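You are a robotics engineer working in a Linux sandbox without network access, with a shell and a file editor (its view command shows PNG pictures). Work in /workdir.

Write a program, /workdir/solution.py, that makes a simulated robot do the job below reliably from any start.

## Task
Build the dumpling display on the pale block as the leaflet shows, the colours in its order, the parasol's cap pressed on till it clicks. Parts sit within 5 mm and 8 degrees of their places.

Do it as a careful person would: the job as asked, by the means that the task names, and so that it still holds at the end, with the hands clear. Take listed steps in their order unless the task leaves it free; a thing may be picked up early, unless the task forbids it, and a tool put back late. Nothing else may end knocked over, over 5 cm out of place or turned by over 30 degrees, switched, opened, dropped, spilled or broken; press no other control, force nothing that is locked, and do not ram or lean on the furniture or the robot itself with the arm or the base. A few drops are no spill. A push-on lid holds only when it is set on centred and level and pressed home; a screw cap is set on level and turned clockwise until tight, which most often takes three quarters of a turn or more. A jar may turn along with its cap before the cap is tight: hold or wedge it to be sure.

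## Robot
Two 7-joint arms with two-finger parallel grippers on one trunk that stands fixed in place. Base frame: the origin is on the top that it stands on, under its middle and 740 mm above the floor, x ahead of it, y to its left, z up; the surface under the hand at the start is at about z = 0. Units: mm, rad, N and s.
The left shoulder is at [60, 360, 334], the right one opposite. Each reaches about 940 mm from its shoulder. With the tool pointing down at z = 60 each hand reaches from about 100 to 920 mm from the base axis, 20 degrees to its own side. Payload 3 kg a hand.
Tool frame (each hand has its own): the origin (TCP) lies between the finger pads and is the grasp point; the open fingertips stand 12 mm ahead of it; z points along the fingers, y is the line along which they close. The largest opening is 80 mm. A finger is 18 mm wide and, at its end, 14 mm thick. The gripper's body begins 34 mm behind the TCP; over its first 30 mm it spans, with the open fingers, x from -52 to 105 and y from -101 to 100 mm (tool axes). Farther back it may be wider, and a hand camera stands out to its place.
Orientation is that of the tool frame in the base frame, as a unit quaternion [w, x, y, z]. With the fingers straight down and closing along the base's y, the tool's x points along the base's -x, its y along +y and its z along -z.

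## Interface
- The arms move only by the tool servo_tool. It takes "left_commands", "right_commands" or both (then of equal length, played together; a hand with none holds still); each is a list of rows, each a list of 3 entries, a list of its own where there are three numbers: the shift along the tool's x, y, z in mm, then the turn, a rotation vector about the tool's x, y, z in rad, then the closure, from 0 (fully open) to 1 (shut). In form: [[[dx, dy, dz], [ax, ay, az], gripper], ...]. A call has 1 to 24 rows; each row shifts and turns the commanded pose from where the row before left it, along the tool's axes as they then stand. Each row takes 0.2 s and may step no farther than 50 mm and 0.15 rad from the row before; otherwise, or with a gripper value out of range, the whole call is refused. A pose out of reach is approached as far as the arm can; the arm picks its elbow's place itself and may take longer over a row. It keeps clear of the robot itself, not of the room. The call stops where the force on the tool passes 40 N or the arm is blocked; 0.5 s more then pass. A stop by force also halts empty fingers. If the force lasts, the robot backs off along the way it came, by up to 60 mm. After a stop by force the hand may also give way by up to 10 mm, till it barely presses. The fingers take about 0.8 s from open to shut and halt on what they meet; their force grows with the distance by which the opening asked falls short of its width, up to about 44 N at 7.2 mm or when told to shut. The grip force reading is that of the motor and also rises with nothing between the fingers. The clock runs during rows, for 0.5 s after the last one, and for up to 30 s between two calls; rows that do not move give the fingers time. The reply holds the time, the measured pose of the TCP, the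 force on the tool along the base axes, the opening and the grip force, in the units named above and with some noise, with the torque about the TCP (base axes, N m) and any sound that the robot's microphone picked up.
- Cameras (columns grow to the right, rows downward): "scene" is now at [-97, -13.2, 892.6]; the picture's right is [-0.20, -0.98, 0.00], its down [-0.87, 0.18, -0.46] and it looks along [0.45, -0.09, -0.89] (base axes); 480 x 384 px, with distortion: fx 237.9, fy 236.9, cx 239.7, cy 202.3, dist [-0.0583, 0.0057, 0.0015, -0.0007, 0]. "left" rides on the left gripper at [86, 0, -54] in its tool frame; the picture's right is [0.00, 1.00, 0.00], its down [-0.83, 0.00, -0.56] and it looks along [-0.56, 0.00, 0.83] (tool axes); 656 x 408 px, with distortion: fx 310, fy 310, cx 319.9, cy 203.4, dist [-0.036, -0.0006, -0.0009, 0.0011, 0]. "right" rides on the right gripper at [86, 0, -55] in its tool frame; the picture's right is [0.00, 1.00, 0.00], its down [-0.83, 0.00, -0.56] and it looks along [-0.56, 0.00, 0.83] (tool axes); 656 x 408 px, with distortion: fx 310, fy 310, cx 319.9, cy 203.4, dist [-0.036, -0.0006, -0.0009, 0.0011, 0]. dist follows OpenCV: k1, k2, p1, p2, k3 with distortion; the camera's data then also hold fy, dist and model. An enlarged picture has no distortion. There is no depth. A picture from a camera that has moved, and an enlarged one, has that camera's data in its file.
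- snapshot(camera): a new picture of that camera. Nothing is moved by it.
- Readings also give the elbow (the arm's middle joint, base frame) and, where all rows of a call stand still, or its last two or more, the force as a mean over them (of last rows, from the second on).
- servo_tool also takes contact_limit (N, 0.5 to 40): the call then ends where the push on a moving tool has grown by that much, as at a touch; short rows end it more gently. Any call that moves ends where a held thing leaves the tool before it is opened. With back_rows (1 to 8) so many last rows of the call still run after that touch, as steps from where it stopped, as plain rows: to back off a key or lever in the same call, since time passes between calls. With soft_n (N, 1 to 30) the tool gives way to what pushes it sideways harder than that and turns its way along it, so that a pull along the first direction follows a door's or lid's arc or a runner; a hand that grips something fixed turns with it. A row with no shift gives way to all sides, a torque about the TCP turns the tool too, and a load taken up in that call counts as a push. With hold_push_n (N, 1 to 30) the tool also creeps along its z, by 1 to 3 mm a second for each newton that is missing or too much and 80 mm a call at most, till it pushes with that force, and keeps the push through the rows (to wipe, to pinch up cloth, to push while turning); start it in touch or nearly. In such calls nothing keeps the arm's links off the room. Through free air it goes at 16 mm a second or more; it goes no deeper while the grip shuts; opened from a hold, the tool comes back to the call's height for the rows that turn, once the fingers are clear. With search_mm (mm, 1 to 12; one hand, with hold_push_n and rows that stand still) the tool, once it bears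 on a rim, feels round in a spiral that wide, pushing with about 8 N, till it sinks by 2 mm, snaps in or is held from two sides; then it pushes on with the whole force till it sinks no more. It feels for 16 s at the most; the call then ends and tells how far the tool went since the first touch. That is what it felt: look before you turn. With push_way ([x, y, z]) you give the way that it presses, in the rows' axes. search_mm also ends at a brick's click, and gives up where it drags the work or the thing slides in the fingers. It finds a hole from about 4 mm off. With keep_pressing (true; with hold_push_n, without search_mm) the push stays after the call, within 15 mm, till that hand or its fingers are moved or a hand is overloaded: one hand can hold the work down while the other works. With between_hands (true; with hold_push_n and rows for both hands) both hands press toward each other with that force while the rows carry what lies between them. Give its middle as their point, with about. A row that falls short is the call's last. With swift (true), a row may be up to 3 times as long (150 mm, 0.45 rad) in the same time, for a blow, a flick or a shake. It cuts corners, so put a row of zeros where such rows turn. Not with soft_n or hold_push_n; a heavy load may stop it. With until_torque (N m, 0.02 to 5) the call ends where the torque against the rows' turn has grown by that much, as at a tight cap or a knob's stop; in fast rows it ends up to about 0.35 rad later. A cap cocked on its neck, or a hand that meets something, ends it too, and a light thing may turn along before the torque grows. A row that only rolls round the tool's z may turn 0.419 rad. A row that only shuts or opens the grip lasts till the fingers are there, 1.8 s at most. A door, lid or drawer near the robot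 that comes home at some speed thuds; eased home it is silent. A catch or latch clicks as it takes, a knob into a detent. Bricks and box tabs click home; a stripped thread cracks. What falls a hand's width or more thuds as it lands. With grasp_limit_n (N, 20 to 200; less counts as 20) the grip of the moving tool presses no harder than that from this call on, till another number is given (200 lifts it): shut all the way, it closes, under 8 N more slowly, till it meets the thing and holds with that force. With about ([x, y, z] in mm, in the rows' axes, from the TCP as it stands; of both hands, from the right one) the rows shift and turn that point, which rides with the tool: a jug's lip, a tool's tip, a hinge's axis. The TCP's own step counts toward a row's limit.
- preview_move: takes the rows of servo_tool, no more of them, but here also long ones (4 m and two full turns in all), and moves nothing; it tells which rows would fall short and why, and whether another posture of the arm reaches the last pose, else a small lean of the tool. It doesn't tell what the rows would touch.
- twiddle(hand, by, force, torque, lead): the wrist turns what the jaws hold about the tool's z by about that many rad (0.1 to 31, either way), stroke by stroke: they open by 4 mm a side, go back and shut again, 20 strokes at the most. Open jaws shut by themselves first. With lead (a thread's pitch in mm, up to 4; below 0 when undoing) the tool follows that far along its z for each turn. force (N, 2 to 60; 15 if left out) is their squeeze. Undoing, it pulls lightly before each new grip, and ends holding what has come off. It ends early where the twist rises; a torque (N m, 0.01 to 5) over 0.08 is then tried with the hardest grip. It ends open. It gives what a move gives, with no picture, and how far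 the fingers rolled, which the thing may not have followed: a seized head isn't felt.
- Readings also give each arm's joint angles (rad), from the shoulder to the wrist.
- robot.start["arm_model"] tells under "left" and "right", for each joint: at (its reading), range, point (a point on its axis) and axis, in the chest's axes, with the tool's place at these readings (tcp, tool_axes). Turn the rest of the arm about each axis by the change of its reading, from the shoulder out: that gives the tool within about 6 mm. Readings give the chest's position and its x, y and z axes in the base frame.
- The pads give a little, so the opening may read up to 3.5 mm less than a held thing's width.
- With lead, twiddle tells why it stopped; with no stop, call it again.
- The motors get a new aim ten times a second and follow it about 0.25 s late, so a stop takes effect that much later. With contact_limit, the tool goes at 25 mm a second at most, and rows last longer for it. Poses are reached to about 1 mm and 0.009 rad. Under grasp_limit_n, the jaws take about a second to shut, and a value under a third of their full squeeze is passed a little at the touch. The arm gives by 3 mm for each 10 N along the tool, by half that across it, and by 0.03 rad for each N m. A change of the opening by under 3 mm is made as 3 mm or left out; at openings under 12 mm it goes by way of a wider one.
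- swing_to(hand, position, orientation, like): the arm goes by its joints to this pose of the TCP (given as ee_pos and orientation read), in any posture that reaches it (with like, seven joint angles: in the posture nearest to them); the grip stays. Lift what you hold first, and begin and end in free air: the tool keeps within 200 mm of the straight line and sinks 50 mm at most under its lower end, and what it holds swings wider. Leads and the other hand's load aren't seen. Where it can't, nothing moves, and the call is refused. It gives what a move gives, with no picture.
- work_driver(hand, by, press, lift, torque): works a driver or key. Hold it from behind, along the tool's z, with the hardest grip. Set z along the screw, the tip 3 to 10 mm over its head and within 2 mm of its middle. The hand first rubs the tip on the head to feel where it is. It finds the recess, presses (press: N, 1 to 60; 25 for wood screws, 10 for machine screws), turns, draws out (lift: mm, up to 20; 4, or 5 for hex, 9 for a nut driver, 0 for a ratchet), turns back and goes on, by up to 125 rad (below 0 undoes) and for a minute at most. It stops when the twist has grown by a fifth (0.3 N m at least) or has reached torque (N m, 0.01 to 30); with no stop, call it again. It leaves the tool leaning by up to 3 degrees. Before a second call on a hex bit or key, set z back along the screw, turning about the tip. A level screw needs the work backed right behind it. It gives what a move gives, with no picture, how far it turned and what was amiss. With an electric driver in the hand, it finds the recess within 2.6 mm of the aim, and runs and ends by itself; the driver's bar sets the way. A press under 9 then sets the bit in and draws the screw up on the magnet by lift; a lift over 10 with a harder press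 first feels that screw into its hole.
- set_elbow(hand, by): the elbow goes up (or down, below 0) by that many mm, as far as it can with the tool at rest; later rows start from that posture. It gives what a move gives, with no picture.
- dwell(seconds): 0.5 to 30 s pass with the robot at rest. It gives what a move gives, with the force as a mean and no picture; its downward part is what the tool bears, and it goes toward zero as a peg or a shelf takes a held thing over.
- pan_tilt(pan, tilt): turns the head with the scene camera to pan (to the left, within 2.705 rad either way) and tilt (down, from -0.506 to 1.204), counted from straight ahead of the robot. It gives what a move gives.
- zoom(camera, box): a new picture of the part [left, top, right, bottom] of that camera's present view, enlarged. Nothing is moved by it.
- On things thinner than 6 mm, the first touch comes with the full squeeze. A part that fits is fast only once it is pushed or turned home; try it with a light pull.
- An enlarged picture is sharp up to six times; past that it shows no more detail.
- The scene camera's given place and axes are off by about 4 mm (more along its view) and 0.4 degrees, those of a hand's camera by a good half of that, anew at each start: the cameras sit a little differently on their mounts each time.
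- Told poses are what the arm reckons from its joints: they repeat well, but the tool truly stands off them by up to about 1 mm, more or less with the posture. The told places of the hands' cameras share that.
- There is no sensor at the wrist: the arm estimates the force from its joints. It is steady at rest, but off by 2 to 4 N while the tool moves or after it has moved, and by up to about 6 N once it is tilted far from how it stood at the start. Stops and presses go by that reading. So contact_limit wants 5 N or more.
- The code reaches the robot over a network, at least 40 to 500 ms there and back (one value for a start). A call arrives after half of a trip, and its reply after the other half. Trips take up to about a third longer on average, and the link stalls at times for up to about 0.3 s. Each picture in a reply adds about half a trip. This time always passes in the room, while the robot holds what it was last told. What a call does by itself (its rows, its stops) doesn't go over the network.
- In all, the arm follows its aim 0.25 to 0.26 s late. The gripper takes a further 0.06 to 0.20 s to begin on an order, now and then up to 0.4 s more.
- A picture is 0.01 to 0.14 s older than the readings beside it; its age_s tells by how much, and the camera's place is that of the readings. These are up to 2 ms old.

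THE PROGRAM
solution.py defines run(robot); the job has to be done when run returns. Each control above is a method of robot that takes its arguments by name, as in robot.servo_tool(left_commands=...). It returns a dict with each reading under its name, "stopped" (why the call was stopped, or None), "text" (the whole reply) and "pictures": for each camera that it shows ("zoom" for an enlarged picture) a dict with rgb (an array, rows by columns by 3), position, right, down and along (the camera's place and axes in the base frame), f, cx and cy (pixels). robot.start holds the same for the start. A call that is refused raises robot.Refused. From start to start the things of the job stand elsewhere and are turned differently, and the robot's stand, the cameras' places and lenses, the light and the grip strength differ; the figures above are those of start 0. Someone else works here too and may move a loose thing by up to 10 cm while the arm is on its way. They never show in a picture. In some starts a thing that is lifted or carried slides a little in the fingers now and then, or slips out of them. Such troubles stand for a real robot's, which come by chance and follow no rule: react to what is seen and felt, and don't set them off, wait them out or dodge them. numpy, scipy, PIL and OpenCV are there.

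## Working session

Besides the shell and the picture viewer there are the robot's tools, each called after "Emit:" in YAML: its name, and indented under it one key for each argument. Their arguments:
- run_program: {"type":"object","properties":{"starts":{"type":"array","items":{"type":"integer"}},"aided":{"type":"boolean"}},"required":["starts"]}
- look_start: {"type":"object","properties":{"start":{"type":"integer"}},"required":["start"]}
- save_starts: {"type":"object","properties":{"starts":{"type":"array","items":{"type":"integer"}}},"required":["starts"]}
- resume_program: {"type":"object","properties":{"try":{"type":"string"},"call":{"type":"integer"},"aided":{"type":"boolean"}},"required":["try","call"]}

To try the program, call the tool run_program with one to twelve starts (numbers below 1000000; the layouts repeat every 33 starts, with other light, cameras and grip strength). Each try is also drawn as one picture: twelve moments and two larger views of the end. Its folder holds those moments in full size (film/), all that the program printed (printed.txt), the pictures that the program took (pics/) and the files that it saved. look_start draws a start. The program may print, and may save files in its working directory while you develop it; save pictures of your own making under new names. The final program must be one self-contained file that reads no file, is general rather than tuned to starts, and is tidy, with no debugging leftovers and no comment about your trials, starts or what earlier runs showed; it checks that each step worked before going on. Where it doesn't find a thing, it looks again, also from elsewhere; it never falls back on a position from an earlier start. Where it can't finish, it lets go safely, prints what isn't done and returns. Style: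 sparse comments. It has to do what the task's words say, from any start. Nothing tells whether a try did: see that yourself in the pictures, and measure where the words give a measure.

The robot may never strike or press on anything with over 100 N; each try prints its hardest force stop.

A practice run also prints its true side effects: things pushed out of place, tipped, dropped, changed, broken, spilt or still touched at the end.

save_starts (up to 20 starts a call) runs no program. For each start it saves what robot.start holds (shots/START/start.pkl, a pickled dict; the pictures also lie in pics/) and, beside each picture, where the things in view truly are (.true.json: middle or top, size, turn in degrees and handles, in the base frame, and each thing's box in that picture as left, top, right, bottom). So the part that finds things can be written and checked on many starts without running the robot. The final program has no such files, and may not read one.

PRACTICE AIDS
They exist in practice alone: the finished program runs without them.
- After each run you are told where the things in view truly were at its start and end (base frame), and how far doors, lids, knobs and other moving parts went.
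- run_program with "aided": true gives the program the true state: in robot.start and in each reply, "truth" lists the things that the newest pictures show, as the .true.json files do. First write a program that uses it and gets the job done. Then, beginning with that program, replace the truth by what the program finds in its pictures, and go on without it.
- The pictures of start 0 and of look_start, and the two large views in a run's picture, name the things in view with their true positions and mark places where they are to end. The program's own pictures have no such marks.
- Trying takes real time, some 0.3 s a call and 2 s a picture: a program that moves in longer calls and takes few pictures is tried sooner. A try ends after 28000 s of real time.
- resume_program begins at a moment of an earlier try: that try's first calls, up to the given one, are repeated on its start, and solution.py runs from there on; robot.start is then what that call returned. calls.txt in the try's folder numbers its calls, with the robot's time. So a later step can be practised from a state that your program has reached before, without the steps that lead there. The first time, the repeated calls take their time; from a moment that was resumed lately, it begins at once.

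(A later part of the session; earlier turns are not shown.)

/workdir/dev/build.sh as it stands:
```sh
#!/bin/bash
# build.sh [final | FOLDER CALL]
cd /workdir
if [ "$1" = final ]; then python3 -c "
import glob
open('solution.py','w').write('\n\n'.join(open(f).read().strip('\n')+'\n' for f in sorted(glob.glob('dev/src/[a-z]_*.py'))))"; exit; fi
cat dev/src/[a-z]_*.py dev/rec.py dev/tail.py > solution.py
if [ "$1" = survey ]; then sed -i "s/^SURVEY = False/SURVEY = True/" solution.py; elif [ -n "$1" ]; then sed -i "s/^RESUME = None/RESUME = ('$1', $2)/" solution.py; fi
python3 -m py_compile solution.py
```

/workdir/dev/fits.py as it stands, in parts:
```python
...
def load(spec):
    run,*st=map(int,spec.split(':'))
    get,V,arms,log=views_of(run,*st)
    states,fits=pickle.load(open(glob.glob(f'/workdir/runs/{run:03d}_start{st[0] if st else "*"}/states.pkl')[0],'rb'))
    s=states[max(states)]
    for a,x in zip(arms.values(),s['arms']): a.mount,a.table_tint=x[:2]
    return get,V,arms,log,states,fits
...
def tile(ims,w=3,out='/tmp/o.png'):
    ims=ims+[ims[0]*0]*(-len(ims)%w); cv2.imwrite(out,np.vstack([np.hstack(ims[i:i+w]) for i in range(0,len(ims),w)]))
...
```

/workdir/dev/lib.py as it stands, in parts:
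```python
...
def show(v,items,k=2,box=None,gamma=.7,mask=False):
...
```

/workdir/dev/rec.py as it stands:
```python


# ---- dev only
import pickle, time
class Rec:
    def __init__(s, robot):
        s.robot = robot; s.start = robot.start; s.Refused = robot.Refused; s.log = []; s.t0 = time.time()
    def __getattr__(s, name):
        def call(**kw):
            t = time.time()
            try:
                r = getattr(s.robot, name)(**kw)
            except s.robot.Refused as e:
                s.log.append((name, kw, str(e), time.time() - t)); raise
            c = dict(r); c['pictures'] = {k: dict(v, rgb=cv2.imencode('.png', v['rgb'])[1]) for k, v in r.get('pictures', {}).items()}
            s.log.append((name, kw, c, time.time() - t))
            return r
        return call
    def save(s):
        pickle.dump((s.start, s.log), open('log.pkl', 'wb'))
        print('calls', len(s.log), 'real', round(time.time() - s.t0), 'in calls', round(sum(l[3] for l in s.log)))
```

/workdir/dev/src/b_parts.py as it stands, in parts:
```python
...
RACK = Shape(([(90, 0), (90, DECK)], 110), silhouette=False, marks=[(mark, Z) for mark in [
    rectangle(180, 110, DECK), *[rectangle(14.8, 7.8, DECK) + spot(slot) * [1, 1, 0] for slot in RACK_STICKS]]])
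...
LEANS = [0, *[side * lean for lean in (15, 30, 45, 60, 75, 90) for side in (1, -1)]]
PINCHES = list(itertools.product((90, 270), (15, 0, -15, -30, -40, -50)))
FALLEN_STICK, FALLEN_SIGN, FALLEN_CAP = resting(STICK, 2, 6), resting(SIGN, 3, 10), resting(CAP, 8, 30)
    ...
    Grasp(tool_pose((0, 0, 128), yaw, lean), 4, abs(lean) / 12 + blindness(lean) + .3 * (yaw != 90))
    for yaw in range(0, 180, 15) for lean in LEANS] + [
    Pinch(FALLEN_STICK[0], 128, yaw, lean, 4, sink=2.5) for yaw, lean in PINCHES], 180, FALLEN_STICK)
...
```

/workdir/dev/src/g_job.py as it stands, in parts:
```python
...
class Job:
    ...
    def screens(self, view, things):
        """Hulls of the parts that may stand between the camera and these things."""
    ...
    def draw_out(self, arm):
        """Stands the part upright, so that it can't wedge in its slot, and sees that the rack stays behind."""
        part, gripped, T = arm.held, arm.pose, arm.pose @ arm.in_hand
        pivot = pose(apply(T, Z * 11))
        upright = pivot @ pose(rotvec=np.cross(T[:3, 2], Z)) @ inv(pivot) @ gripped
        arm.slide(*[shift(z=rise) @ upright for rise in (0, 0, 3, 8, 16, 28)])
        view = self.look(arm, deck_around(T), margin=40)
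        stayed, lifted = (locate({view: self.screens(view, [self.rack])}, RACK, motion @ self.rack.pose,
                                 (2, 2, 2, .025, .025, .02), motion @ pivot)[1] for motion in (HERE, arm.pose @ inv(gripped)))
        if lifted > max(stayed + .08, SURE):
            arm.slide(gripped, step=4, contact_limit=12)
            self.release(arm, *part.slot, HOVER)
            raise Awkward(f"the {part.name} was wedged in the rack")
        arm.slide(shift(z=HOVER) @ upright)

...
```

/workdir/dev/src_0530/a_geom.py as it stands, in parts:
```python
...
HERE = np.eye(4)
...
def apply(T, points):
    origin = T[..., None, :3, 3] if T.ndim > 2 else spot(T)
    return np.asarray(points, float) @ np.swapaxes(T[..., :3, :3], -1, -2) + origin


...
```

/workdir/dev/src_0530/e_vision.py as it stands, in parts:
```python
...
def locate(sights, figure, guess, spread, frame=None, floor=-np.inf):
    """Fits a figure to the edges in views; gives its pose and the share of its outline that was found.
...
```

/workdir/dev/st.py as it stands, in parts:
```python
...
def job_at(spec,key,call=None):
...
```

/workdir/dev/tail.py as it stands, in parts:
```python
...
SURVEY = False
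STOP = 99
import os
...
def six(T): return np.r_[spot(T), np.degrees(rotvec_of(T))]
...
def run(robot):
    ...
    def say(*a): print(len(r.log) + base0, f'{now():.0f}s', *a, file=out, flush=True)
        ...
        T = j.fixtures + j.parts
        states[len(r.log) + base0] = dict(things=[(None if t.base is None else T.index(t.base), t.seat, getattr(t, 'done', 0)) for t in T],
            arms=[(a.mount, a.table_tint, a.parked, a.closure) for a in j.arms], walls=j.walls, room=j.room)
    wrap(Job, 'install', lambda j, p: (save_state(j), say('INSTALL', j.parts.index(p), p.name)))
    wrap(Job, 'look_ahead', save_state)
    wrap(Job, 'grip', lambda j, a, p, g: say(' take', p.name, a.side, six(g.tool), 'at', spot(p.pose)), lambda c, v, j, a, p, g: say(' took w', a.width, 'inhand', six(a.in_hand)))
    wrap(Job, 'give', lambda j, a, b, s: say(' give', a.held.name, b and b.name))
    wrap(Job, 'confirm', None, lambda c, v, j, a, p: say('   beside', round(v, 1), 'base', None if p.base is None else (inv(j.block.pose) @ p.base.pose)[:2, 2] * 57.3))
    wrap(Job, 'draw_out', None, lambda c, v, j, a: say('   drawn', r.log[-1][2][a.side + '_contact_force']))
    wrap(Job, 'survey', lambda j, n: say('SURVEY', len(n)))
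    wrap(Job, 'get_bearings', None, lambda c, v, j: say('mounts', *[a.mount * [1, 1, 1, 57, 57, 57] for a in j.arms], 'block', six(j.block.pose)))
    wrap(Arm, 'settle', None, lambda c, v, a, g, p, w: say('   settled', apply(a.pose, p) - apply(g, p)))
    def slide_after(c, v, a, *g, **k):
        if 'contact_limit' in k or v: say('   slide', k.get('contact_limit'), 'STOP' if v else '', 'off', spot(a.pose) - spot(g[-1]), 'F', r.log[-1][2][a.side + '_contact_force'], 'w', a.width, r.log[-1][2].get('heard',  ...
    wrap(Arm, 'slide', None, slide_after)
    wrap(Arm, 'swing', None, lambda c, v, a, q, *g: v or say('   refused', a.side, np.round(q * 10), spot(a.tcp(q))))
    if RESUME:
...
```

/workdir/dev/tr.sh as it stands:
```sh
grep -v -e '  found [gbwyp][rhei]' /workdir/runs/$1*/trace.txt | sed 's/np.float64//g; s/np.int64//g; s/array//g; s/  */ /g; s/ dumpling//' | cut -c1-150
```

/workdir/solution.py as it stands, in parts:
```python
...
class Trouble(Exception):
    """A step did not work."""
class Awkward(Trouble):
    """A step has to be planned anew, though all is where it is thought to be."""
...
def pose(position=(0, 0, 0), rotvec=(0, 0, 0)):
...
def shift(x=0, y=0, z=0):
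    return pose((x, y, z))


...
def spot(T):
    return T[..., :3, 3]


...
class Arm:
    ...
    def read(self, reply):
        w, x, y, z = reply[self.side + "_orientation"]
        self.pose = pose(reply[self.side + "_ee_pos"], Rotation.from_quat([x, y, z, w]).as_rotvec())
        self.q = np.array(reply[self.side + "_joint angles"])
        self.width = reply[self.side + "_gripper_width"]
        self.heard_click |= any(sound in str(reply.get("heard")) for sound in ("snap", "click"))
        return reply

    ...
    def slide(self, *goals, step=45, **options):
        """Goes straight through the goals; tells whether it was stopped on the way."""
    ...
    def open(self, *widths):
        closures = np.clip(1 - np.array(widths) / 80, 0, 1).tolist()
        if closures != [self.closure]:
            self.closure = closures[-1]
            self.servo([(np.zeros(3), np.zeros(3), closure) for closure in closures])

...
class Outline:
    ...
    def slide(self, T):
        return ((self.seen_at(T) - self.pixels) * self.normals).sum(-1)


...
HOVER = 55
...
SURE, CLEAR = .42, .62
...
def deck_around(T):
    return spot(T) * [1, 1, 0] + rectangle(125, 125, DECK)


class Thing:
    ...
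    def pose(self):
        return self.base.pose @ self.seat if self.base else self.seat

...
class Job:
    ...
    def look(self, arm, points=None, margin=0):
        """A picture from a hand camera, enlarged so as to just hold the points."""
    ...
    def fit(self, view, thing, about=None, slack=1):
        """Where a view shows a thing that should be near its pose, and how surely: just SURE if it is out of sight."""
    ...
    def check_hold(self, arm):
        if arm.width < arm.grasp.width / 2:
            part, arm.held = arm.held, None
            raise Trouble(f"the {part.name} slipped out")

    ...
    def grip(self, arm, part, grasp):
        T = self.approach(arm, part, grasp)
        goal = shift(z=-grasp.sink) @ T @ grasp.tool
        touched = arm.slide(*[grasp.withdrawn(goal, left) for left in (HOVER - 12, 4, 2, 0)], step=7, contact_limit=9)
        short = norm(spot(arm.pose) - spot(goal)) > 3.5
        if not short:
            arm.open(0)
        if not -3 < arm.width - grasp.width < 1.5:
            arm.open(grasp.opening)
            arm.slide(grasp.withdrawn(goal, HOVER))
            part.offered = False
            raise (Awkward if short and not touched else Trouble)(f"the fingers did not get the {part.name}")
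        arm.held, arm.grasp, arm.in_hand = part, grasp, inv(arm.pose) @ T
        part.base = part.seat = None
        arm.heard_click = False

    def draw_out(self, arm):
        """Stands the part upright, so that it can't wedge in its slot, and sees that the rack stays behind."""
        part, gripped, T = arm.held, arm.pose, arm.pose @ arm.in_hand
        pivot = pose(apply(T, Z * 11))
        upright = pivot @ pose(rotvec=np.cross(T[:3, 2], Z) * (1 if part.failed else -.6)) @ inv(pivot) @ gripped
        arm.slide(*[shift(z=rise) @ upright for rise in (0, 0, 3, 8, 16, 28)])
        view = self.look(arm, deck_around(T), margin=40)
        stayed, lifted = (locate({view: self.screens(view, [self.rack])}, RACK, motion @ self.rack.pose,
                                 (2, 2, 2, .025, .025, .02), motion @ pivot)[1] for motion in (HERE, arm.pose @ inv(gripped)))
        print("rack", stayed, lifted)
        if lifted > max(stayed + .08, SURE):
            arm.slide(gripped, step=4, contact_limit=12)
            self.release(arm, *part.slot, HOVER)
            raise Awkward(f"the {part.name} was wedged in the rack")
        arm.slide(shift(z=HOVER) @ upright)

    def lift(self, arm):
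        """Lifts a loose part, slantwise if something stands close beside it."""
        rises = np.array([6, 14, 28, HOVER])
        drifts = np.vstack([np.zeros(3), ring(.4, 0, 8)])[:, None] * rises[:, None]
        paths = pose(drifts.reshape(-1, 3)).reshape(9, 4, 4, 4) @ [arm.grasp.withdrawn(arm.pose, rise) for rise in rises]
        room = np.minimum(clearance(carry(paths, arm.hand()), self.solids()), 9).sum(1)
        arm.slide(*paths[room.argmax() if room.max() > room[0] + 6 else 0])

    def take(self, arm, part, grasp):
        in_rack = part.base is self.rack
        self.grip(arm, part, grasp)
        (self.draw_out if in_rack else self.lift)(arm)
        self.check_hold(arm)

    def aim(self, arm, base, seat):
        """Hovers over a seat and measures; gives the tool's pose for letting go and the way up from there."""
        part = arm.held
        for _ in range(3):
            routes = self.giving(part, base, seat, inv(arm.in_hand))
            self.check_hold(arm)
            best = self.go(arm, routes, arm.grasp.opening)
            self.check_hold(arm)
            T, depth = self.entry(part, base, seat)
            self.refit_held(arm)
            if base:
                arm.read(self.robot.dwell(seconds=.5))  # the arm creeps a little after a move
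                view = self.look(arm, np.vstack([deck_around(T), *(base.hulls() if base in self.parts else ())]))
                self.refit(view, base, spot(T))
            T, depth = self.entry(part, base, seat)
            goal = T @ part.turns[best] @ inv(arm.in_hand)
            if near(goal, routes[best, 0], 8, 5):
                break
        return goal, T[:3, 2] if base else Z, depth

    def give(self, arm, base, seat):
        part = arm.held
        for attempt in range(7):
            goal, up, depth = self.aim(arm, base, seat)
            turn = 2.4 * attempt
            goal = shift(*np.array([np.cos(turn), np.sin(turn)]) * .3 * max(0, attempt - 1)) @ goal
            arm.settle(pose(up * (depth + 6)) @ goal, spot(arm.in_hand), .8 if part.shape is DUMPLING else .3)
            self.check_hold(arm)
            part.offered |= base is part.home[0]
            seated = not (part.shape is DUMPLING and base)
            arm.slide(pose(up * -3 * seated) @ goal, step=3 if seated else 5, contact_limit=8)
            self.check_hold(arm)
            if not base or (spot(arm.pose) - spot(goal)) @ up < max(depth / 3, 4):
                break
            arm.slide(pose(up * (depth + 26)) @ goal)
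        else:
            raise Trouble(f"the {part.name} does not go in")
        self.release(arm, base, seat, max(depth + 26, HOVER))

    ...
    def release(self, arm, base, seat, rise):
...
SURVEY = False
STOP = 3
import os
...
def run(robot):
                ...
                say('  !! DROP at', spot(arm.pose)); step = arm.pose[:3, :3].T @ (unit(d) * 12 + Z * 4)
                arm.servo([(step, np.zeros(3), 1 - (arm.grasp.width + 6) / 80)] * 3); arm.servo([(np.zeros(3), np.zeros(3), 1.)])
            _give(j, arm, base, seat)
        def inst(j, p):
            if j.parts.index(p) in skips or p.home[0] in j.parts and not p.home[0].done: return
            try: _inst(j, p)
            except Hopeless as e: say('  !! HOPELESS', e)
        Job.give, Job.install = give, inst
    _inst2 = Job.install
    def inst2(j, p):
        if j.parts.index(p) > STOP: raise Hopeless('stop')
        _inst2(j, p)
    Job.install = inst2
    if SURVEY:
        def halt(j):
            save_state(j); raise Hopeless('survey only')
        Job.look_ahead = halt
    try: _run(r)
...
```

Emit:
resume_program:
  try: "039_start53"
  call: 97

```text
start 53: the program ran to its end; ended at 189 s after 21 calls; force stops 0; side effects: none; picture: runs/041_start53/film.png
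truly, at the start (base frame, mm): bamboo stick middle [440.0, -265.0, 85.0], turned -117.0 degrees; bamboo stick middle [420.0, -306.0, 85.0], turned -117.0 degrees; bamboo stick middle [400.0, -346.0, 85.0], turned -117.0 degrees; bamboo stick middle [380.0, -386.0, 85.0], turned -117.0 degrees; green dumpling middle [304.0, 276.0, 18.0], turned -80.0 degrees; white dumpling middle [415.0, 359.0, 18.0], turned -80.0 degrees; pink dumpling middle [221.0, 387.0, 18.0], turned -80.0 degrees; brown dumpling middle [365.0, 287.0, 18.0], turned -80.0 degrees; yellow dumpling middle [282.0, 398.0, 18.0], turned -80.0 degrees; green dumpling middle [343.0, 409.0, 18.0], turned -80.0 degrees; green dumpling middle [232.0, 326.0, 18.0], turned -80.0 degrees; white dumpling middle [354.0, 348.0, 18.0], turned -80.0 degrees; pink dumpling middle [426.0, 298.0, 18.0], turned -80.0 degrees; brown dumpling middle [243.0, 265.0, 18.0], turned -80.0 degrees; yellow dumpling middle [404.0, 420.0, 18.0], turned -80.0 degrees; green dumpling middle [293.0, 337.0, 18.0], turned -80.0 degrees
truly, at the end (base frame, mm): bamboo stick middle [362.0, 93.0, 85.0], turned -90.0 degrees; bamboo stick middle [363.0, 38.0, 85.0], turned -90.0 degrees; bamboo stick middle [363.0, -17.0, 85.0], turned -90.0 degrees; bamboo stick middle [362.0, -72.0, 85.0], turned -89.0 degrees; green dumpling middle [304.0, 276.0, 18.0], turned -80.0 degrees; white dumpling middle [415.0, 359.0, 18.0], turned -80.0 degrees; pink dumpling middle [221.0, 387.0, 18.0], turned -80.0 degrees; brown dumpling middle [365.0, 287.0, 18.0], turned -80.0 degrees; yellow dumpling middle [282.0, 398.0, 18.0], turned -80.0 degrees; green dumpling middle [343.0, 409.0, 18.0], turned -80.0 degrees; green dumpling middle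 [232.0, 326.0, 18.0], turned -80.0 degrees; white dumpling middle [354.0, 348.0, 18.0], turned -80.0 degrees; pink dumpling middle [426.0, 298.0, 18.0], turned -80.0 degrees; brown dumpling middle [243.0, 265.0, 18.0], turned -80.0 degrees; yellow dumpling middle [404.0, 420.0, 18.0], turned -80.0 degrees; green dumpling middle [293.0, 337.0, 18.0], turned -80.0 degrees
rack 0.7844160648635833 0.27709234744004113
Stopped: stop. Not done: green dumpling, brown dumpling, green dumpling, brown dumpling, white dumpling, yellow dumpling, white dumpling, yellow dumpling, pink dumpling, green dumpling, pink dumpling, green dumpling, sign, pole, canopy, cap
calls 21 real 75 in calls 68
robot time 189
```

```bash
cd /workdir; dev/tr.sh 041_start53 | head -40
```

```text
97 0s INSTALL 3 stick
97 0s take stick right [ 0. 0. 128. 102. -132.9 13.4] at [ 382.9 -387. 9.7]
100 161s fit rack 0.70 d [ 0.3 -0.2 -0. ] [0. 0. 0.1]
100 161s fit stick 0.89 d [-0.3 -0.3 -0. ] [-0.6 -0.8 -0.3]
101 165s slide 9 off [-0.8 -0.6 0.3] F [-1.0, 0.3, 1.0] w 24.2 
102 166s took w 2.9 inhand [ -33.3 1.5 124. -102.1 133.1 -13.7]
105 169s drawn [-0.6, 0.3, -0.1]
105 169s give stick block
109 173s held d [ 0.2 -1. -1.2] [ 1.5 -0.8 -3.5]
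111 175s fit block 0.82 d [ 0.3 -0.2 0. ] [0. 0. 0.]
113 178s settled [ 0.2 -0.1 0.2]
114 181s slide 8 STOP off [-0.2 0.4 3.6] F [-0.3, -1.7, 2.0] w 3.1 
117 184s fit block 0.79 d [ 0.1 -0.4 0.1] [0. 0. 0.]
117 184s fit stick 0.75 d [-0.2 0.3 0. ] [-0.4 1.6 0.3]
117 184s beside 2.1 base [0. 0.]
```

```bash
cd /workdir; dev/build.sh 039_start53 97; python3 - <<'E'
s=open('solution.py').read()
s=s.replace('STOP = 99','STOP = 3').replace('pose(rotvec=np.cross(T[:3, 2], Z))','pose(rotvec=np.cross(T[:3, 2], Z) * len(part.failed))').replace('        if lifted > max(stayed','        print("rack", stayed, lifted)\n        if lifted > max(stayed')
s=s.replace("    _inst2 = Job.install\n","""    _grip = Job.grip
    def grip(j, arm, part, grasp):
        Job.grip = _grip; arm.closure = 1.
        arm.held, arm.grasp, arm.in_hand = part, grasp, pose([-33.7, -0.8, 124.5], np.radians([-102.4, 132.7, -13.4])); part.base = part.seat = None
    Job.grip = grip
    _inst2 = Job.install
""")
open('solution.py','w').write(s)
E
```

```text
(no output)
```

Emit:
resume_program:
  try: "039_start53"
  call: 102

```text
start 53: the program ran to its end; ended at 764 s after 306 calls; force stops 1, the hardest at 56 N; side effects: none; picture: runs/042_start53/film.png
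truly, at the start (base frame, mm): bamboo stick middle [440.0, -265.0, 85.0], turned -117.0 degrees; bamboo stick middle [420.0, -306.0, 85.0], turned -117.0 degrees; bamboo stick middle [400.0, -346.0, 85.0], turned -117.0 degrees; bamboo stick middle [380.0, -386.0, 85.0], turned -117.0 degrees; green dumpling middle [304.0, 276.0, 18.0], turned -80.0 degrees; white dumpling middle [415.0, 359.0, 18.0], turned -80.0 degrees; pink dumpling middle [221.0, 387.0, 18.0], turned -80.0 degrees; brown dumpling middle [365.0, 287.0, 18.0], turned -80.0 degrees; yellow dumpling middle [282.0, 398.0, 18.0], turned -80.0 degrees; green dumpling middle [343.0, 409.0, 18.0], turned -80.0 degrees; green dumpling middle [232.0, 326.0, 18.0], turned -80.0 degrees; white dumpling middle [354.0, 348.0, 18.0], turned -80.0 degrees; pink dumpling middle [426.0, 298.0, 18.0], turned -80.0 degrees; brown dumpling middle [243.0, 265.0, 18.0], turned -80.0 degrees; yellow dumpling middle [404.0, 420.0, 18.0], turned -80.0 degrees; green dumpling middle [293.0, 337.0, 18.0], turned -80.0 degrees
truly, at the end (base frame, mm): bamboo stick middle [357.0, 92.0, 85.0], turned -90.0 degrees; bamboo stick middle [360.0, 38.0, 85.0], turned -90.0 degrees; bamboo stick middle [360.0, -18.0, 85.0], turned -90.0 degrees; bamboo stick middle [417.0, -85.0, 120.0], turned -100.0 degrees; green dumpling middle [311.0, 294.0, 18.0], turned -73.0 degrees; white dumpling middle [412.0, 389.0, 18.0], turned -73.0 degrees; pink dumpling middle [215.0, 395.0, 18.0], turned -72.0 degrees; brown dumpling middle [371.0, 312.0, 18.0], turned -73.0 degrees; yellow dumpling middle [275.0, 412.0, 18.0], turned -73.0 degrees; green dumpling middle [335.0, 430.0, 18.0], turned -73.0 degrees; green dumpling middle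 [234.0, 335.0, 18.0], turned -72.0 degrees; white dumpling middle [353.0, 373.0, 18.0], turned -72.0 degrees; pink dumpling middle [430.0, 327.0, 18.0], turned -73.0 degrees; brown dumpling middle [252.0, 276.0, 18.0], turned -72.0 degrees; yellow dumpling middle [394.0, 449.0, 18.0], turned -73.0 degrees; green dumpling middle [293.0, 353.0, 18.0], turned -73.0 degrees
rack 0.32824859631849507 0.31681358816967875
stick: the right arm was stopped on its way
stick: there is no way to bring the stick to its place
stick: there is no way to bring the stick to its place
stick: there is no way to bring the stick to its place
stick: there is no way to bring the stick to its place
stick: there is no way to bring the stick to its place
stick: there is no way to bring the stick to its place
stick: there is no way to bring the stick to its place
Stopped: the stick could not be put in its place. Not done: stick, green dumpling, brown dumpling, green dumpling, brown dumpling, white dumpling, yellow dumpling, white dumpling, yellow dumpling, pink dumpling, green dumpling, pink dumpling, green dumpling, sign, pole, canopy, cap
calls 306 real 1449 in calls 941
robot time 338
```

```bash
cd /workdir; dev/tr.sh 042_start53 | head -40
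```

```text
97 0s INSTALL 3 stick
100 170s drawn [0.2, -0.7, -4.3]
100 170s give stick block
102 173s held d [-0.4 -0.7 -0.6] [1.1 0. 0.2]
104 174s fit block 0.47 d [ 0.3 -0.8 -0. ] [ 0. 0. -0.]
108 179s settled [0.6 0.3 3. ]
109 180s slide 8 STOP off [ 1.4 -0.9 34.8] F [-0.8, -0.5, 1.2] w 2.9 
114 183s held d [7. 0.1 1.3] [-0.4 2.9 1.6]
116 185s fit block 0.52 d [-0.1 0.4 0. ] [ 0. 0. -0.]
120 190s settled [-1.2 0.8 15. ]
121 191s slide 8 STOP off [-2.9 -4.3 49.3] F [1.1, -2.2, 5.4] w 2.9 
126 194s held d [15.7 3.9 -8.6] [-5.7 8.1 28.4]
128 197s fit block 0.49 d [-0.4 0. 0. ] [0. 0. 0.]
132 205s held d [0. 0. 0.] [-0. 0. 0.]
134 208s fit block 0.53 d [ 0.8 -0.4 -0.1] [ 0. 0. -0.1]
135 210s slide None STOP off [ 3.5 1.4 36.2] F [-0.1, 0.4, 5.7] w 2.6 
136 211s settled [-0.2 -0.2 34.6]
137 212s slide 8 STOP off [ -1.6 -14.5 65.4] F [0.7, 0.2, 1.5] w 2.6 
142 216s held d [57.3 -0.6 -9.8] [ 0.1 27.4 -1.5]
144 218s fit block 0.59 d [-0.3 0.1 0. ] [0. 0. 0.]
146 224s !! swing the right arm was stopped on its way
146 224s !! give the right arm was stopped on its way
146 224s give stick rack
146 224s !! give the stick slipped out
146 224s SURVEY 1
150 228s fixtures block [360.6 5. -90.1] leaflet [615.5 223. -8. ] tray [323. 363.5 -71.9] rack [ 463.7 -61.1 -131.1] ((749.4658029074908), (596))
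152 228s fit stick 0.22 d [ 1.5 0.7 -0. ] [-1.3 2.6 -0.1]
152 228s fit stick 0.25 d [-0.7 0.8 -0. ] [ 1.1 -0.5 0.1]
154 228s fit stick 0.36 d [1.4 0.4 0. ] [0.8 1.1 0.1]
154 228s fit stick 0.39 d [0.1 0. 0. ] [ 0.1 2.5 -0.2]
154 228s found stick None
167 228s found canopy (([ 208.7, -228.3, 0. ]), ([0., 0., 1.]))
168 228s found cap (([ 275.3, -122.7, 8. ]), ([-1. , -0.2, 0. ]))
173 279s fixtures block [360.6 5. -90.1] leaflet [601.9 225.2 -8. ] tray [322.7 360.4 -71.6] rack [ 463.7 -61.1 -131.1] ((749.4658029074908), (596))
175 279s fit stick 0.22 d [-0.3 1.4 -0.1] [-0. -1.6 0.1]
175 279s fit stick 0.29 d [-1.1 -0.3 -0. ] [ 1.2 -2.8 -0.1]
177 279s fit stick 0.25 d [-0.9 0.9 -0. ] [-1.8 -3.6 -0.3]
177 279s fit stick 0.43 d [-2.6 1.5 0. ] [-1.7 -0.8 -0.5]
191 279s found stick (([641.9, 91.6, 2. ]), ([1. , 0.3, 0. ]))
191 279s SURVEY 1
```

```bash
cd /workdir; cat > /tmp/jam.py <<'E'
from dev.st import *
j=job_at('39:53',97,102); a=j.arms[1]; gripped=a.pose
get,V,arms,log,states,fits=load('42:53')
for i,l in enumerate(log[:3]): print(l[0], l[2].get('right_ee_pos'), l[2].get('right_contact_force'), l[2].get('right_wrist_torque'))
v=get(2); ih=pose([-33.7, -0.8, 124.5], np.radians([-102.4, 132.7, -13.4])); T=gripped@ih; pivot=pose(apply(T,Z*11))
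rack=[f[3] for f in load('39:53')[5] if f[0]==100 and f[1]=='rack'][0]; j.rack.pose=rack
M=v.tool@inv(gripped)
ims=[]
for m,sp in ((HERE,(2,2,2,.025,.025,.02)),(M,(2,2,2,.025,.025,.02)),(M,(2,2,2,.06,.06,.06))):
    F,s=locate({v:j.screens(v,[j.rack])},RACK,m@rack,sp,m@pivot); print(round(s,2),six(inv(m@pivot)@F@inv(m@rack)@m@pivot).round(1)); ims.append(show(v,[(RACK,F)],k=1))
tile(ims,2)
E
python3 - < /tmp/jam.py
```

```text
servo_tool [377.9, -384.1, 165.9] [-0.7, -0.5, -5.7] [-0.18, 0.02, -0.1]
zoom None None None
servo_tool [378.1, -384.1, 194.1] [0.2, -0.7, -4.3] [-0.15, 0.17, -0.21]
0.33 [ 2.3  0.3  0.2 -1.3 -0.7  2.4]
0.4 [-2.1 -0.7 -4.8 -5.6  2.4  2.9]
0.78 [-1.6  0.  -0.1 -6.   6.3  5.4]
```

View /tmp/o.png

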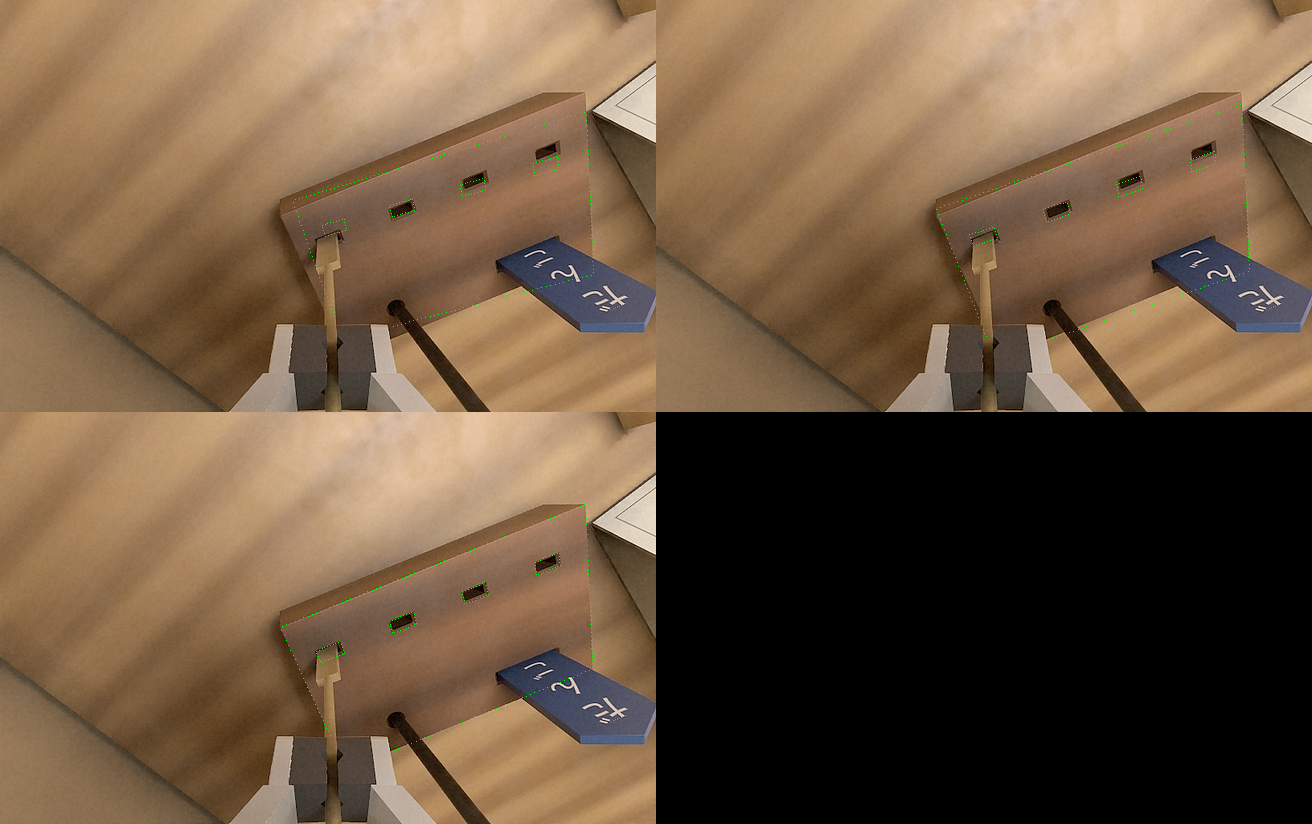

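```bash
cd /workdir; python3 - <<'E'
from dev.ed import *
sub(G,"    def draw_out(self, arm):","    def lift(",'''    def draw_out(self, arm, T):
        """Stands the part upright, so that it can't wedge in its slot, and sees that the rack stays behind."""
        part, gripped, load = arm.held, arm.pose, arm.load
        pivot = pose(apply(T, Z * 11))
        upright = pivot @ pose(rotvec=np.cross(T[:3, 2], Z)) @ inv(pivot) @ T @ inv(arm.in_hand)
        arm.slide(*[shift(z=rise) @ upright for rise in (0, 0, 3, 8, 16, 28)])
        view, raised = self.look(arm, deck_around(T), margin=40), arm.pose @ inv(gripped)
        stayed = self.fit(view, self.rack, spot(T))[1]
        hanging = locate({view: self.screens(view, [self.rack])}, RACK, raised @ self.rack.pose,
                         (2, 2, 2, .07, .07, .07), raised @ pivot)[1]
        if hanging > max(stayed + .1, SURE) or stayed < SURE and arm.load > load + 3.5:
            arm.slide(gripped, step=4, contact_limit=15)
            self.release(arm, *part.slot, HOVER)
            raise Awkward(f"the {part.name} was wedged in the rack")
        arm.slide(shift(z=HOVER) @ upright)

''')
sub(G,"    def take(self, arm, part, grasp):","    def aim(",'''    def take(self, arm, part, grasp):
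        in_rack = part.base is self.rack
        T = self.grip(arm, part, grasp)
        if in_rack:
            self.draw_out(arm, T)
        else:
            self.lift(arm)
        self.check_hold(arm)

''')
rep(G,'''        arm.held, arm.grasp, arm.in_hand = part, grasp, inv(arm.pose) @ T
        part.base = part.seat = None
        arm.heard_click = False
''','''        centred = shift(y=-spot(inv(arm.pose) @ T @ grasp.tool)[1])
        arm.held, arm.grasp, arm.in_hand = part, grasp, centred @ inv(arm.pose) @ T
        part.base = part.seat = None
        arm.heard_click = False
        return T
''')
rep(C,'''        self.width = reply[self.side + "_gripper_width"]
''','''        self.width = reply[self.side + "_gripper_width"]
        self.load = -reply[self.side + "_contact_force"][2]
''')
rep(G,'''            if not base or (spot(arm.pose) - spot(goal)) @ up < max(depth / 3, 4):
                break
            arm.slide(pose(up * (depth + 26)) @ goal)
''','''            short = (spot(arm.pose) - spot(goal)) @ up
            if not base or short < max(depth / 3, 4):
                break
            arm.slide(pose(up * (max(depth, short) + 26)) @ goal)
            if short > depth + 10:
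                raise Trouble(f"something is in the way of the {part.name}")
''')
rep('dev/tail.py',"lambda c, v, j, a: say('   drawn'","lambda c, v, j, a, T: say('   drawn'")
E
cat > /tmp/jamb.sh <<'EE'
cd /workdir; dev/build.sh 039_start53 97; python3 - <<E
s=open('solution.py').read()
s=s.replace('STOP = 99','STOP = 3').replace('        if hanging > max(stayed','        print("rack", stayed, hanging, arm.load - load)\n        if hanging > max(stayed')
if $1: s=s.replace('        arm.slide(*[shift(z=rise) @ upright for','        if not part.failed: upright = gripped\n        arm.slide(*[shift(z=rise) @ upright for')
s=s.replace("    _inst2 = Job.install\n","""    _grip = Job.grip
    def grip(j, arm, part, grasp):
        Job.grip = _grip; arm.closure = 1.
        T = arm.pose @ pose([-33.7, -0.8, 124.5], np.radians([-102.4, 132.7, -13.4])); part.base = part.seat = None
        arm.held, arm.grasp, arm.in_hand = part, grasp, shift(y=-spot(inv(arm.pose) @ T @ grasp.tool)[1]) @ inv(arm.pose) @ T
        print('ey', spot(inv(arm.pose) @ T @ grasp.tool)); return T
    Job.grip = grip
    _inst2 = Job.install
""")
open('solution.py','w').write(s)
E
EE
bash /tmp/jamb.sh 1
```

```text
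(no output)
```

Emit:
resume_program:
  try: "039_start53"
  call: 102

```text
start 53: the program ran to its end; ended at 193 s after 22 calls; force stops 0; side effects: none; picture: runs/043_start53/film.png
truly, at the start (base frame, mm): bamboo stick middle [440.0, -265.0, 85.0], turned -117.0 degrees; bamboo stick middle [420.0, -306.0, 85.0], turned -117.0 degrees; bamboo stick middle [400.0, -346.0, 85.0], turned -117.0 degrees; bamboo stick middle [380.0, -386.0, 85.0], turned -117.0 degrees; green dumpling middle [304.0, 276.0, 18.0], turned -80.0 degrees; white dumpling middle [415.0, 359.0, 18.0], turned -80.0 degrees; pink dumpling middle [221.0, 387.0, 18.0], turned -80.0 degrees; brown dumpling middle [365.0, 287.0, 18.0], turned -80.0 degrees; yellow dumpling middle [282.0, 398.0, 18.0], turned -80.0 degrees; green dumpling middle [343.0, 409.0, 18.0], turned -80.0 degrees; green dumpling middle [232.0, 326.0, 18.0], turned -80.0 degrees; white dumpling middle [354.0, 348.0, 18.0], turned -80.0 degrees; pink dumpling middle [426.0, 298.0, 18.0], turned -80.0 degrees; brown dumpling middle [243.0, 265.0, 18.0], turned -80.0 degrees; yellow dumpling middle [404.0, 420.0, 18.0], turned -80.0 degrees; green dumpling middle [293.0, 337.0, 18.0], turned -80.0 degrees
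truly, at the end (base frame, mm): bamboo stick middle [362.0, 93.0, 85.0], turned -90.0 degrees; bamboo stick middle [363.0, 38.0, 85.0], turned -90.0 degrees; bamboo stick middle [363.0, -17.0, 85.0], turned -90.0 degrees; bamboo stick middle [362.0, -72.0, 85.0], turned -90.0 degrees; green dumpling middle [304.0, 276.0, 18.0], turned -80.0 degrees; white dumpling middle [415.0, 359.0, 18.0], turned -80.0 degrees; pink dumpling middle [221.0, 387.0, 18.0], turned -80.0 degrees; brown dumpling middle [365.0, 287.0, 18.0], turned -80.0 degrees; yellow dumpling middle [282.0, 398.0, 18.0], turned -80.0 degrees; green dumpling middle [343.0, 409.0, 18.0], turned -80.0 degrees; green dumpling middle [232.0, 326.0, 18.0], turned -80.0 degrees; white dumpling middle [354.0, 348.0, 18.0], turned -80.0 degrees; pink dumpling middle [426.0, 298.0, 18.0], turned -80.0 degrees; brown dumpling middle [243.0, 265.0, 18.0], turned -80.0 degrees; yellow dumpling middle [404.0, 420.0, 18.0], turned -80.0 degrees; green dumpling middle [293.0, 337.0, 18.0], turned -80.0 degrees
ey [-0.7 -0.7  0.8]
rack 0.7783659745706676 0.3886900806216717 -2.5
Stopped: stop. Not done: green dumpling, brown dumpling, green dumpling, brown dumpling, white dumpling, yellow dumpling, white dumpling, yellow dumpling, pink dumpling, green dumpling, pink dumpling, green dumpling, sign, pole, canopy, cap
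calls 22 real 58 in calls 52
robot time 193
```

```bash
cd /workdir; dev/tr.sh 043_start53 | head -30; bash /tmp/jamb.sh 0
```

```text
97 0s INSTALL 3 stick
99 168s fit rack 0.78 d [-5.9 -0.7 -0.2] [0. 0. 2.2]
100 170s drawn [0.1, 0.4, 0.6]
100 170s give stick block
104 173s held d [-0.1 0.5 7.2] [ 2.3 0.3 -7.8]
106 175s fit block 0.83 d [-0. -0.6 0. ] [0. 0. 0.1]
108 177s held d [-0.1 0. 0. ] [-0. 0. 0.2]
110 178s fit block 0.83 d [ 0.2 0.4 -0. ] [0. 0. 0.]
114 183s settled [-0.2 0.4 0.1]
115 186s slide 8 STOP off [0.2 0.2 3.7] F [-0.4, -1.1, 2.1] w 2.9 
118 189s fit block 0.82 d [-0. -0.4 -0.1] [ 0. 0. -0.1]
118 189s fit stick 0.78 d [ 0. -0. 0.] [-0.3 1.1 0.1]
118 189s beside 1.4 base [0. 0.]
```

Emit:
resume_program:
  try: "039_start53"
  call: 102

```text
start 53: the program ran to its end; ended at 193 s after 21 calls; force stops 0; side effects: none; picture: runs/044_start53/film.png
truly, at the start (base frame, mm): bamboo stick middle [440.0, -265.0, 85.0], turned -117.0 degrees; bamboo stick middle [420.0, -306.0, 85.0], turned -117.0 degrees; bamboo stick middle [400.0, -346.0, 85.0], turned -117.0 degrees; bamboo stick middle [380.0, -386.0, 85.0], turned -117.0 degrees; green dumpling middle [304.0, 276.0, 18.0], turned -80.0 degrees; white dumpling middle [415.0, 359.0, 18.0], turned -80.0 degrees; pink dumpling middle [221.0, 387.0, 18.0], turned -80.0 degrees; brown dumpling middle [365.0, 287.0, 18.0], turned -80.0 degrees; yellow dumpling middle [282.0, 398.0, 18.0], turned -80.0 degrees; green dumpling middle [343.0, 409.0, 18.0], turned -80.0 degrees; green dumpling middle [232.0, 326.0, 18.0], turned -80.0 degrees; white dumpling middle [354.0, 348.0, 18.0], turned -80.0 degrees; pink dumpling middle [426.0, 298.0, 18.0], turned -80.0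 degrees; brown dumpling middle [243.0, 265.0, 18.0], turned -80.0 degrees; yellow dumpling middle [404.0, 420.0, 18.0], turned -80.0 degrees; green dumpling middle [293.0, 337.0, 18.0], turned -80.0 degrees
truly, at the end (base frame, mm): bamboo stick middle [362.0, 93.0, 85.0], turned -90.0 degrees; bamboo stick middle [363.0, 38.0, 85.0], turned -90.0 degrees; bamboo stick middle [363.0, -17.0, 85.0], turned -90.0 degrees; bamboo stick middle [360.0, -72.0, 85.0], turned -89.0 degrees; green dumpling middle [304.0, 276.0, 18.0], turned -80.0 degrees; white dumpling middle [415.0, 359.0, 18.0], turned -80.0 degrees; pink dumpling middle [221.0, 387.0, 18.0], turned -80.0 degrees; brown dumpling middle [365.0, 287.0, 18.0], turned -80.0 degrees; yellow dumpling middle [282.0, 398.0, 18.0], turned -80.0 degrees; green dumpling middle [343.0, 409.0, 18.0], turned -80.0 degrees; green dumpling middle [232.0, 326.0, 18.0], turned -80.0 degrees; white dumpling middle [354.0, 348.0, 18.0], turned -80.0 degrees; pink dumpling middle [426.0, 298.0, 18.0], turned -80.0 degrees; brown dumpling middle [243.0, 265.0, 18.0], turned -80.0 degrees; yellow dumpling middle [404.0, 420.0, 18.0], turned -80.0 degrees; green dumpling middle [293.0, 337.0, 18.0], turned -80.0 degrees
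ey [-0.7 -0.7  0.8]
rack 0.7791140627605248 0.4165203875622415 0.8
Stopped: stop. Not done: green dumpling, brown dumpling, green dumpling, brown dumpling, white dumpling, yellow dumpling, white dumpling, yellow dumpling, pink dumpling, green dumpling, pink dumpling, green dumpling, sign, pole, canopy, cap
calls 21 real 64 in calls 58
robot time 193
```

```bash
cd /workdir; dev/tr.sh 044_start53 | head -12; grep -H -A3 'took w' runs/03[2-9]*/trace.txt | grep -c 'give stick'; grep -H 'fit rack' runs/03[79]*/trace.txt | sed 's/[][]/ /g' | awk '{x=$7<0?-$7:$7; y=$8<0?-$8:$8; r=$12<0?-$12:$12; if(r>0.45) print}' | sed 's/  */ /g; s/runs.//; s/.trace.txt//' | head -30
```

```text
97 0s INSTALL 3 stick
99 168s fit rack 0.78 d [ 0.1 -0.2 -0.1] [0. 0. 0.3]
100 170s drawn [0.2, 0.6, 0.9]
100 170s give stick block
104 173s held d [ 0.7 0.6 -1.4] [ 2. 0. -6.8]
106 175s fit block 0.83 d [-0.1 -0.2 -0. ] [0. 0. 0.]
108 177s held d [0. 0. 0.] [-0. -0. -0.]
110 178s fit block 0.78 d [ 0.4 -0.1 0. ] [0. 0. 0.]
113 182s settled [ 0.3 0.1 -0.9]
114 185s slide 8 STOP off [0.4 0.7 3.1] F [-0.9, 0.1, 1.1] w 2.9 
117 188s fit block 0.83 d [-0.3 -0.4 0.1] [0. 0. 0.]
117 188s fit stick 0.76 d [ 0.1 -0.3 0. ] [-0.3 -0.2 0.2]
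86
037_start13:48 87s fit rack 0.61 d 1.7 0.7 -0.2 0. 0. 0.7 
037_start44:317 569s fit rack 0.60 d -0.2 -0.8 -0.2 0. 0. -0.5 
037_start51:370 566s fit rack 0.67 d -0.5 -1.3 0.1 0. 0. 0.5 
039_start43:50 98s fit rack 0.67 d 0.5 -0.7 -0.2 0. 0. 0.7 
039_start44:74 121s fit rack 0.40 d 0.3 1.6 -0.1 0. 0. 0.7 
```

```bash
cd /workdir; python3 - <<'E'
import glob,re,numpy as np,collections
from scipy.spatial.transform import Rotation as R
out=collections.defaultdict(list)
for f in sorted(glob.glob('runs/03[2-9]*/trace.txt')+glob.glob('runs/04*/trace.txt')):
    L=open(f).read().split('\n')
    for i,l in enumerate(L):
        if 'take stick' in l:
            n=[float(x) for x in re.findall(r'-?\d+\.\d*',l.split('take')[1])]
            if n[8]<8: continue
            h=[m for m in L[i+1:i+14] if 'held d' in m]
            if not h: continue
            d=[float(x) for x in re.findall(r'-?\d+\.\d*',h[0].split('held')[1])]
            M=R.from_rotvec(np.radians(n[3:6])).as_matrix()
            yaw=round(np.degrees(np.arctan2(-M[0,1],M[1,1])))%360; lean=round(np.degrees(np.arcsin(-M[2,0])))
            tw=(M@np.array(d[3:6]))[2]
            out[yaw,lean].append(round(tw,1))
for k in sorted(out): print(k,out[k])
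E
```

```text
(30, -15) [np.float64(0.6), np.float64(0.7)]
(30, 0) [np.float64(0.0)]
(30, 15) [np.float64(0.8), np.float64(0.6)]
(60, 0) [np.float64(-4.3)]
(75, -15) [np.float64(1.0), np.float64(3.6), np.float64(0.0), np.float64(3.6), np.float64(3.8)]
(90, -30) [np.float64(0.0), np.float64(0.1)]
(90, -15) [np.float64(0.1), np.float64(0.1), np.float64(0.1), np.float64(0.2), np.float64(0.0), np.float64(0.2), np.float64(0.1), np.float64(-0.0), np.float64(-0.0), np.float64(0.2), np.float64(0.1), np.float64(0.1), np.float64(0.3), np.float64(0.3), np.float64(0.1), np.float64(0.2), np.float64(0.0), np.float64(0.2)]
(90, 0) [np.float64(0.0), np.float64(-0.2), np.float64(-0.1), np.float64(-0.1), np.float64(0.0), np.float64(-0.1), np.float64(-0.1), np.float64(-0.1), np.float64(0.0), np.float64(-0.1), np.float64(-0.1), np.float64(-0.1), np.float64(-0.0), np.float64(-0.1), np.float64(-0.0), np.float64(-0.0), np.float64(-0.1), np.float64(-0.1), np.float64(-0.0), np.float64(-0.1), np.float64(-0.1), np.float64(-0.1), np.float64(-0.0), np.float64(0.1), np.float64(0.1), np.float64(-0.1), np.float64(0.0)]
(90, 15) [np.float64(0.1), np.float64(0.1), np.float64(0.1), np.float64(0.0), np.float64(0.1), np.float64(0.1), np.float64(0.1), np.float64(0.0), np.float64(0.1), np.float64(0.0)]
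(90, 30) [np.float64(0.0), np.float64(-0.1), np.float64(0.1), np.float64(-0.0), np.float64(-0.1), np.float64(-0.2)]
(105, -15) [np.float64(-3.0), np.float64(-3.5), np.float64(-3.4), np.float64(-0.3), np.float64(-3.4)]
(120, 15) [np.float64(0.6)]
(135, 0) [np.float64(0.1), np.float64(0.1)]
(135, 30) [np.float64(0.1)]
(150, 15) [np.float64(-0.5)]
```

```bash
cd /workdir; python3 - <<'E'
from dev.ed import *
rep(B,"for yaw in range(0, 180, 15) for lean in LEANS] + [","for yaw in FLATS for lean in LEANS] + [")
rep(B,"PINCHES = list(","FLATS = np.arange(0, 180, 22.5)  # gripped between two flats of its shaft, a stick twists\nPINCHES = list(")
E
cat dev/all.sh dev/all.py; time dev/all.sh > /tmp/all.txt 2>&1; cat /tmp/all.txt | cut -c1-170 | head -50
```

```text
export OMP_NUM_THREADS=1 OPENBLAS_NUM_THREADS=1; cd /workdir
echo ${@:-$(seq 0 32)} | tr ' ' '\n' | xargs -P2 -I{} sh -c 'python3 - {} < dev/all.py' | sort -n
import sys; sys.path.insert(0,'/workdir')
from dev.lay import *
def fake_move(j,p,base,seat):
    c,a,g=j.choose(p,p.pose,base,seat); k=j.parts.index(p)
    if c>9 or k>15 or not base: j.out+=f"{k}{'>' if not base else ''}{a.side[0].upper() if a else '-'}{gname(g)}{spot(g.tool)[[0,2]].astype(int) if g and k==16 else ''}:{c:.0f} "
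    if not a: raise Hopeless('x')
    p.base,p.seat=base,seat; j.legs.clear()
Job.move=fake_move
for st in map(int,sys.argv[1:]):
    j=layout(st); t0=time.time(); j.out=f'{st}: '
    try:
        for _, parts in itertools.groupby(j.parts, lambda part: part.shape):
            j.look_ahead()
            for p in parts: j.install(p)
    except Hopeless: pass
    print(j.out,round(time.time()-t0),'s',flush=True)
0: 18>L30:11 16R-30[-8 74]:8 17R0:2 18R0:3 19>Rp54e:12 19R60:5  24 s
1: 16R-30[-8 74]:8 17R0:1 18R-45:5 19>Rp30e:10 19R45:4  22 s
2: 14R15:14 16R15[-8 66]:6 17R0:2 18R-45:5 19R60:7  17 s
3: 12L-45:10 16R22[-8 66]:7 17R0:2 18R-15:2 19>Lp30e:12 19R45:4  28 s
4: 14R15:13 16L22[-8 66]:9 17R0:1 18L0:4 19>Rp30:15 19R75:7  30 s
5: 2R30:10 3R30:9 4R15:10 7R15:9 9R15:9 14R-45:13 16R45[-8 66]:9 17R-15:3 18R-45:6 19R60:7  21 s
6: 14L-45:11 16L22[-8 66]:8 17R0:2 18R15:4 19Rp22:11  12 s
7: 16R-30[-8 74]:9 17R0:1 18R-45:4 19L75:9  14 s
8: 16R15[-8 66]:7 17R0:2 18R-45:6 19R-75:11  10 s
9: 16R15[13 80]:18 17R15:3 18R-45:5 19R-75:9  13 s
10: 16R15[-8 66]:7 17R0:2 18R-30:5 19>Rp30x:19 19R45:4  26 s
11: 1L30:10 2L30:12 3L30:26 5R15:9 11R15:10 14R30:21 15R15:12 16L30[ 0 66]:16 17R-30:4 18R-30:4 19>Rp30e:10 19R60:4  51 s
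12: 19>R-90:10 16L22[-8 66]:9 17R0:1 18L30:8 19R60:4  17 s
13: 7R15:14 16L22[-8 66]:9 17R0:1 18R-45:6 19L-75:9  14 s
14: 19>R75:9 12L-30:10 16L22[-8 66]:8 17R15:3 18R-45:14 19R60:4  25 s
15: 16R22[-8 66]:7 17R0:2 18R-15:3 19>Lp30e:13 19R60:5  28 s
16: 16R15[-8 66]:6 17R0:2 18R-45:6 19>Rp54x:41 19R60:5  33 s
17: 19>R75:8 5R15:9 16R30[-8 66]:8 17R-15:4 18R-45:6 19R60:4  18 s
18: 16L22[-8 66]:9 17R0:2 18R-30:5 19>Lp30e:20 19R60:5  32 s
19: 19>Rp30e:8 7R15:16 14L-45:14 15R30:18 16L22[-8 66]:9 17R0:1 18R-30:4 19R60:5  23 s
20: 14R-45:11 16R-30[ 8 80]:11 17R0:1 18R-45:5 19R45:7  14 s
21: 7R15:11 14L-45:10 15L-45:11 16R45[-8 66]:7 17R0:2 18L15:3 19>Rp30e:9 19R60:5  23 s
22: 7R22:33 14L-30:10 16R-30[-8 74]:8 17R0:1 18R-45:5 19L-75:9  20 s
23: 16R-30[-8 74]:8 17R0:2 18R-45:5 19>Lp40e:14 19R45:4  19 s
24: 4R15:10 7R15:10 14R15:15 16R22[-8 66]:6 17R0:2 18R15:3 19R60:5  14 s
25: 12L-45:10 16L22[-8 66]:8 17R0:2 18R-45:6 19>Rp54e:21 19R45:4  40 s
26: 5R15:10 16R-30[-8 74]:8 17R0:1 18R-30:5 19Lp50:20  34 s
27: 16R-30[-8 74]:9 17R0:1 18L30:4 19R60:4  13 s
28: 19>Rp30e:8 14R15:13 16L22[-8 66]:9 17R0:1 18R-30:4 19L60:4  24 s
29: 7R15:11 15L-45:12 16R45[-8 66]:8 17R15:3 18L30:7 19R60:4  16 s
30: 16R30[-8 66]:8 17R0:1 18R-45:5 19>Rp54e:10 19R60:5  23 s
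31: 14R15:11 16L22[-8 66]:9 17R15:3 18R-45:6 19R45:7  17 s
32: 12L-45:9 16L22[-8 66]:8 17R0:2 18R-30:4 19R45:4  17 s
real	6m24.713s
user	12m14.867s
sys	0m11.201s
```

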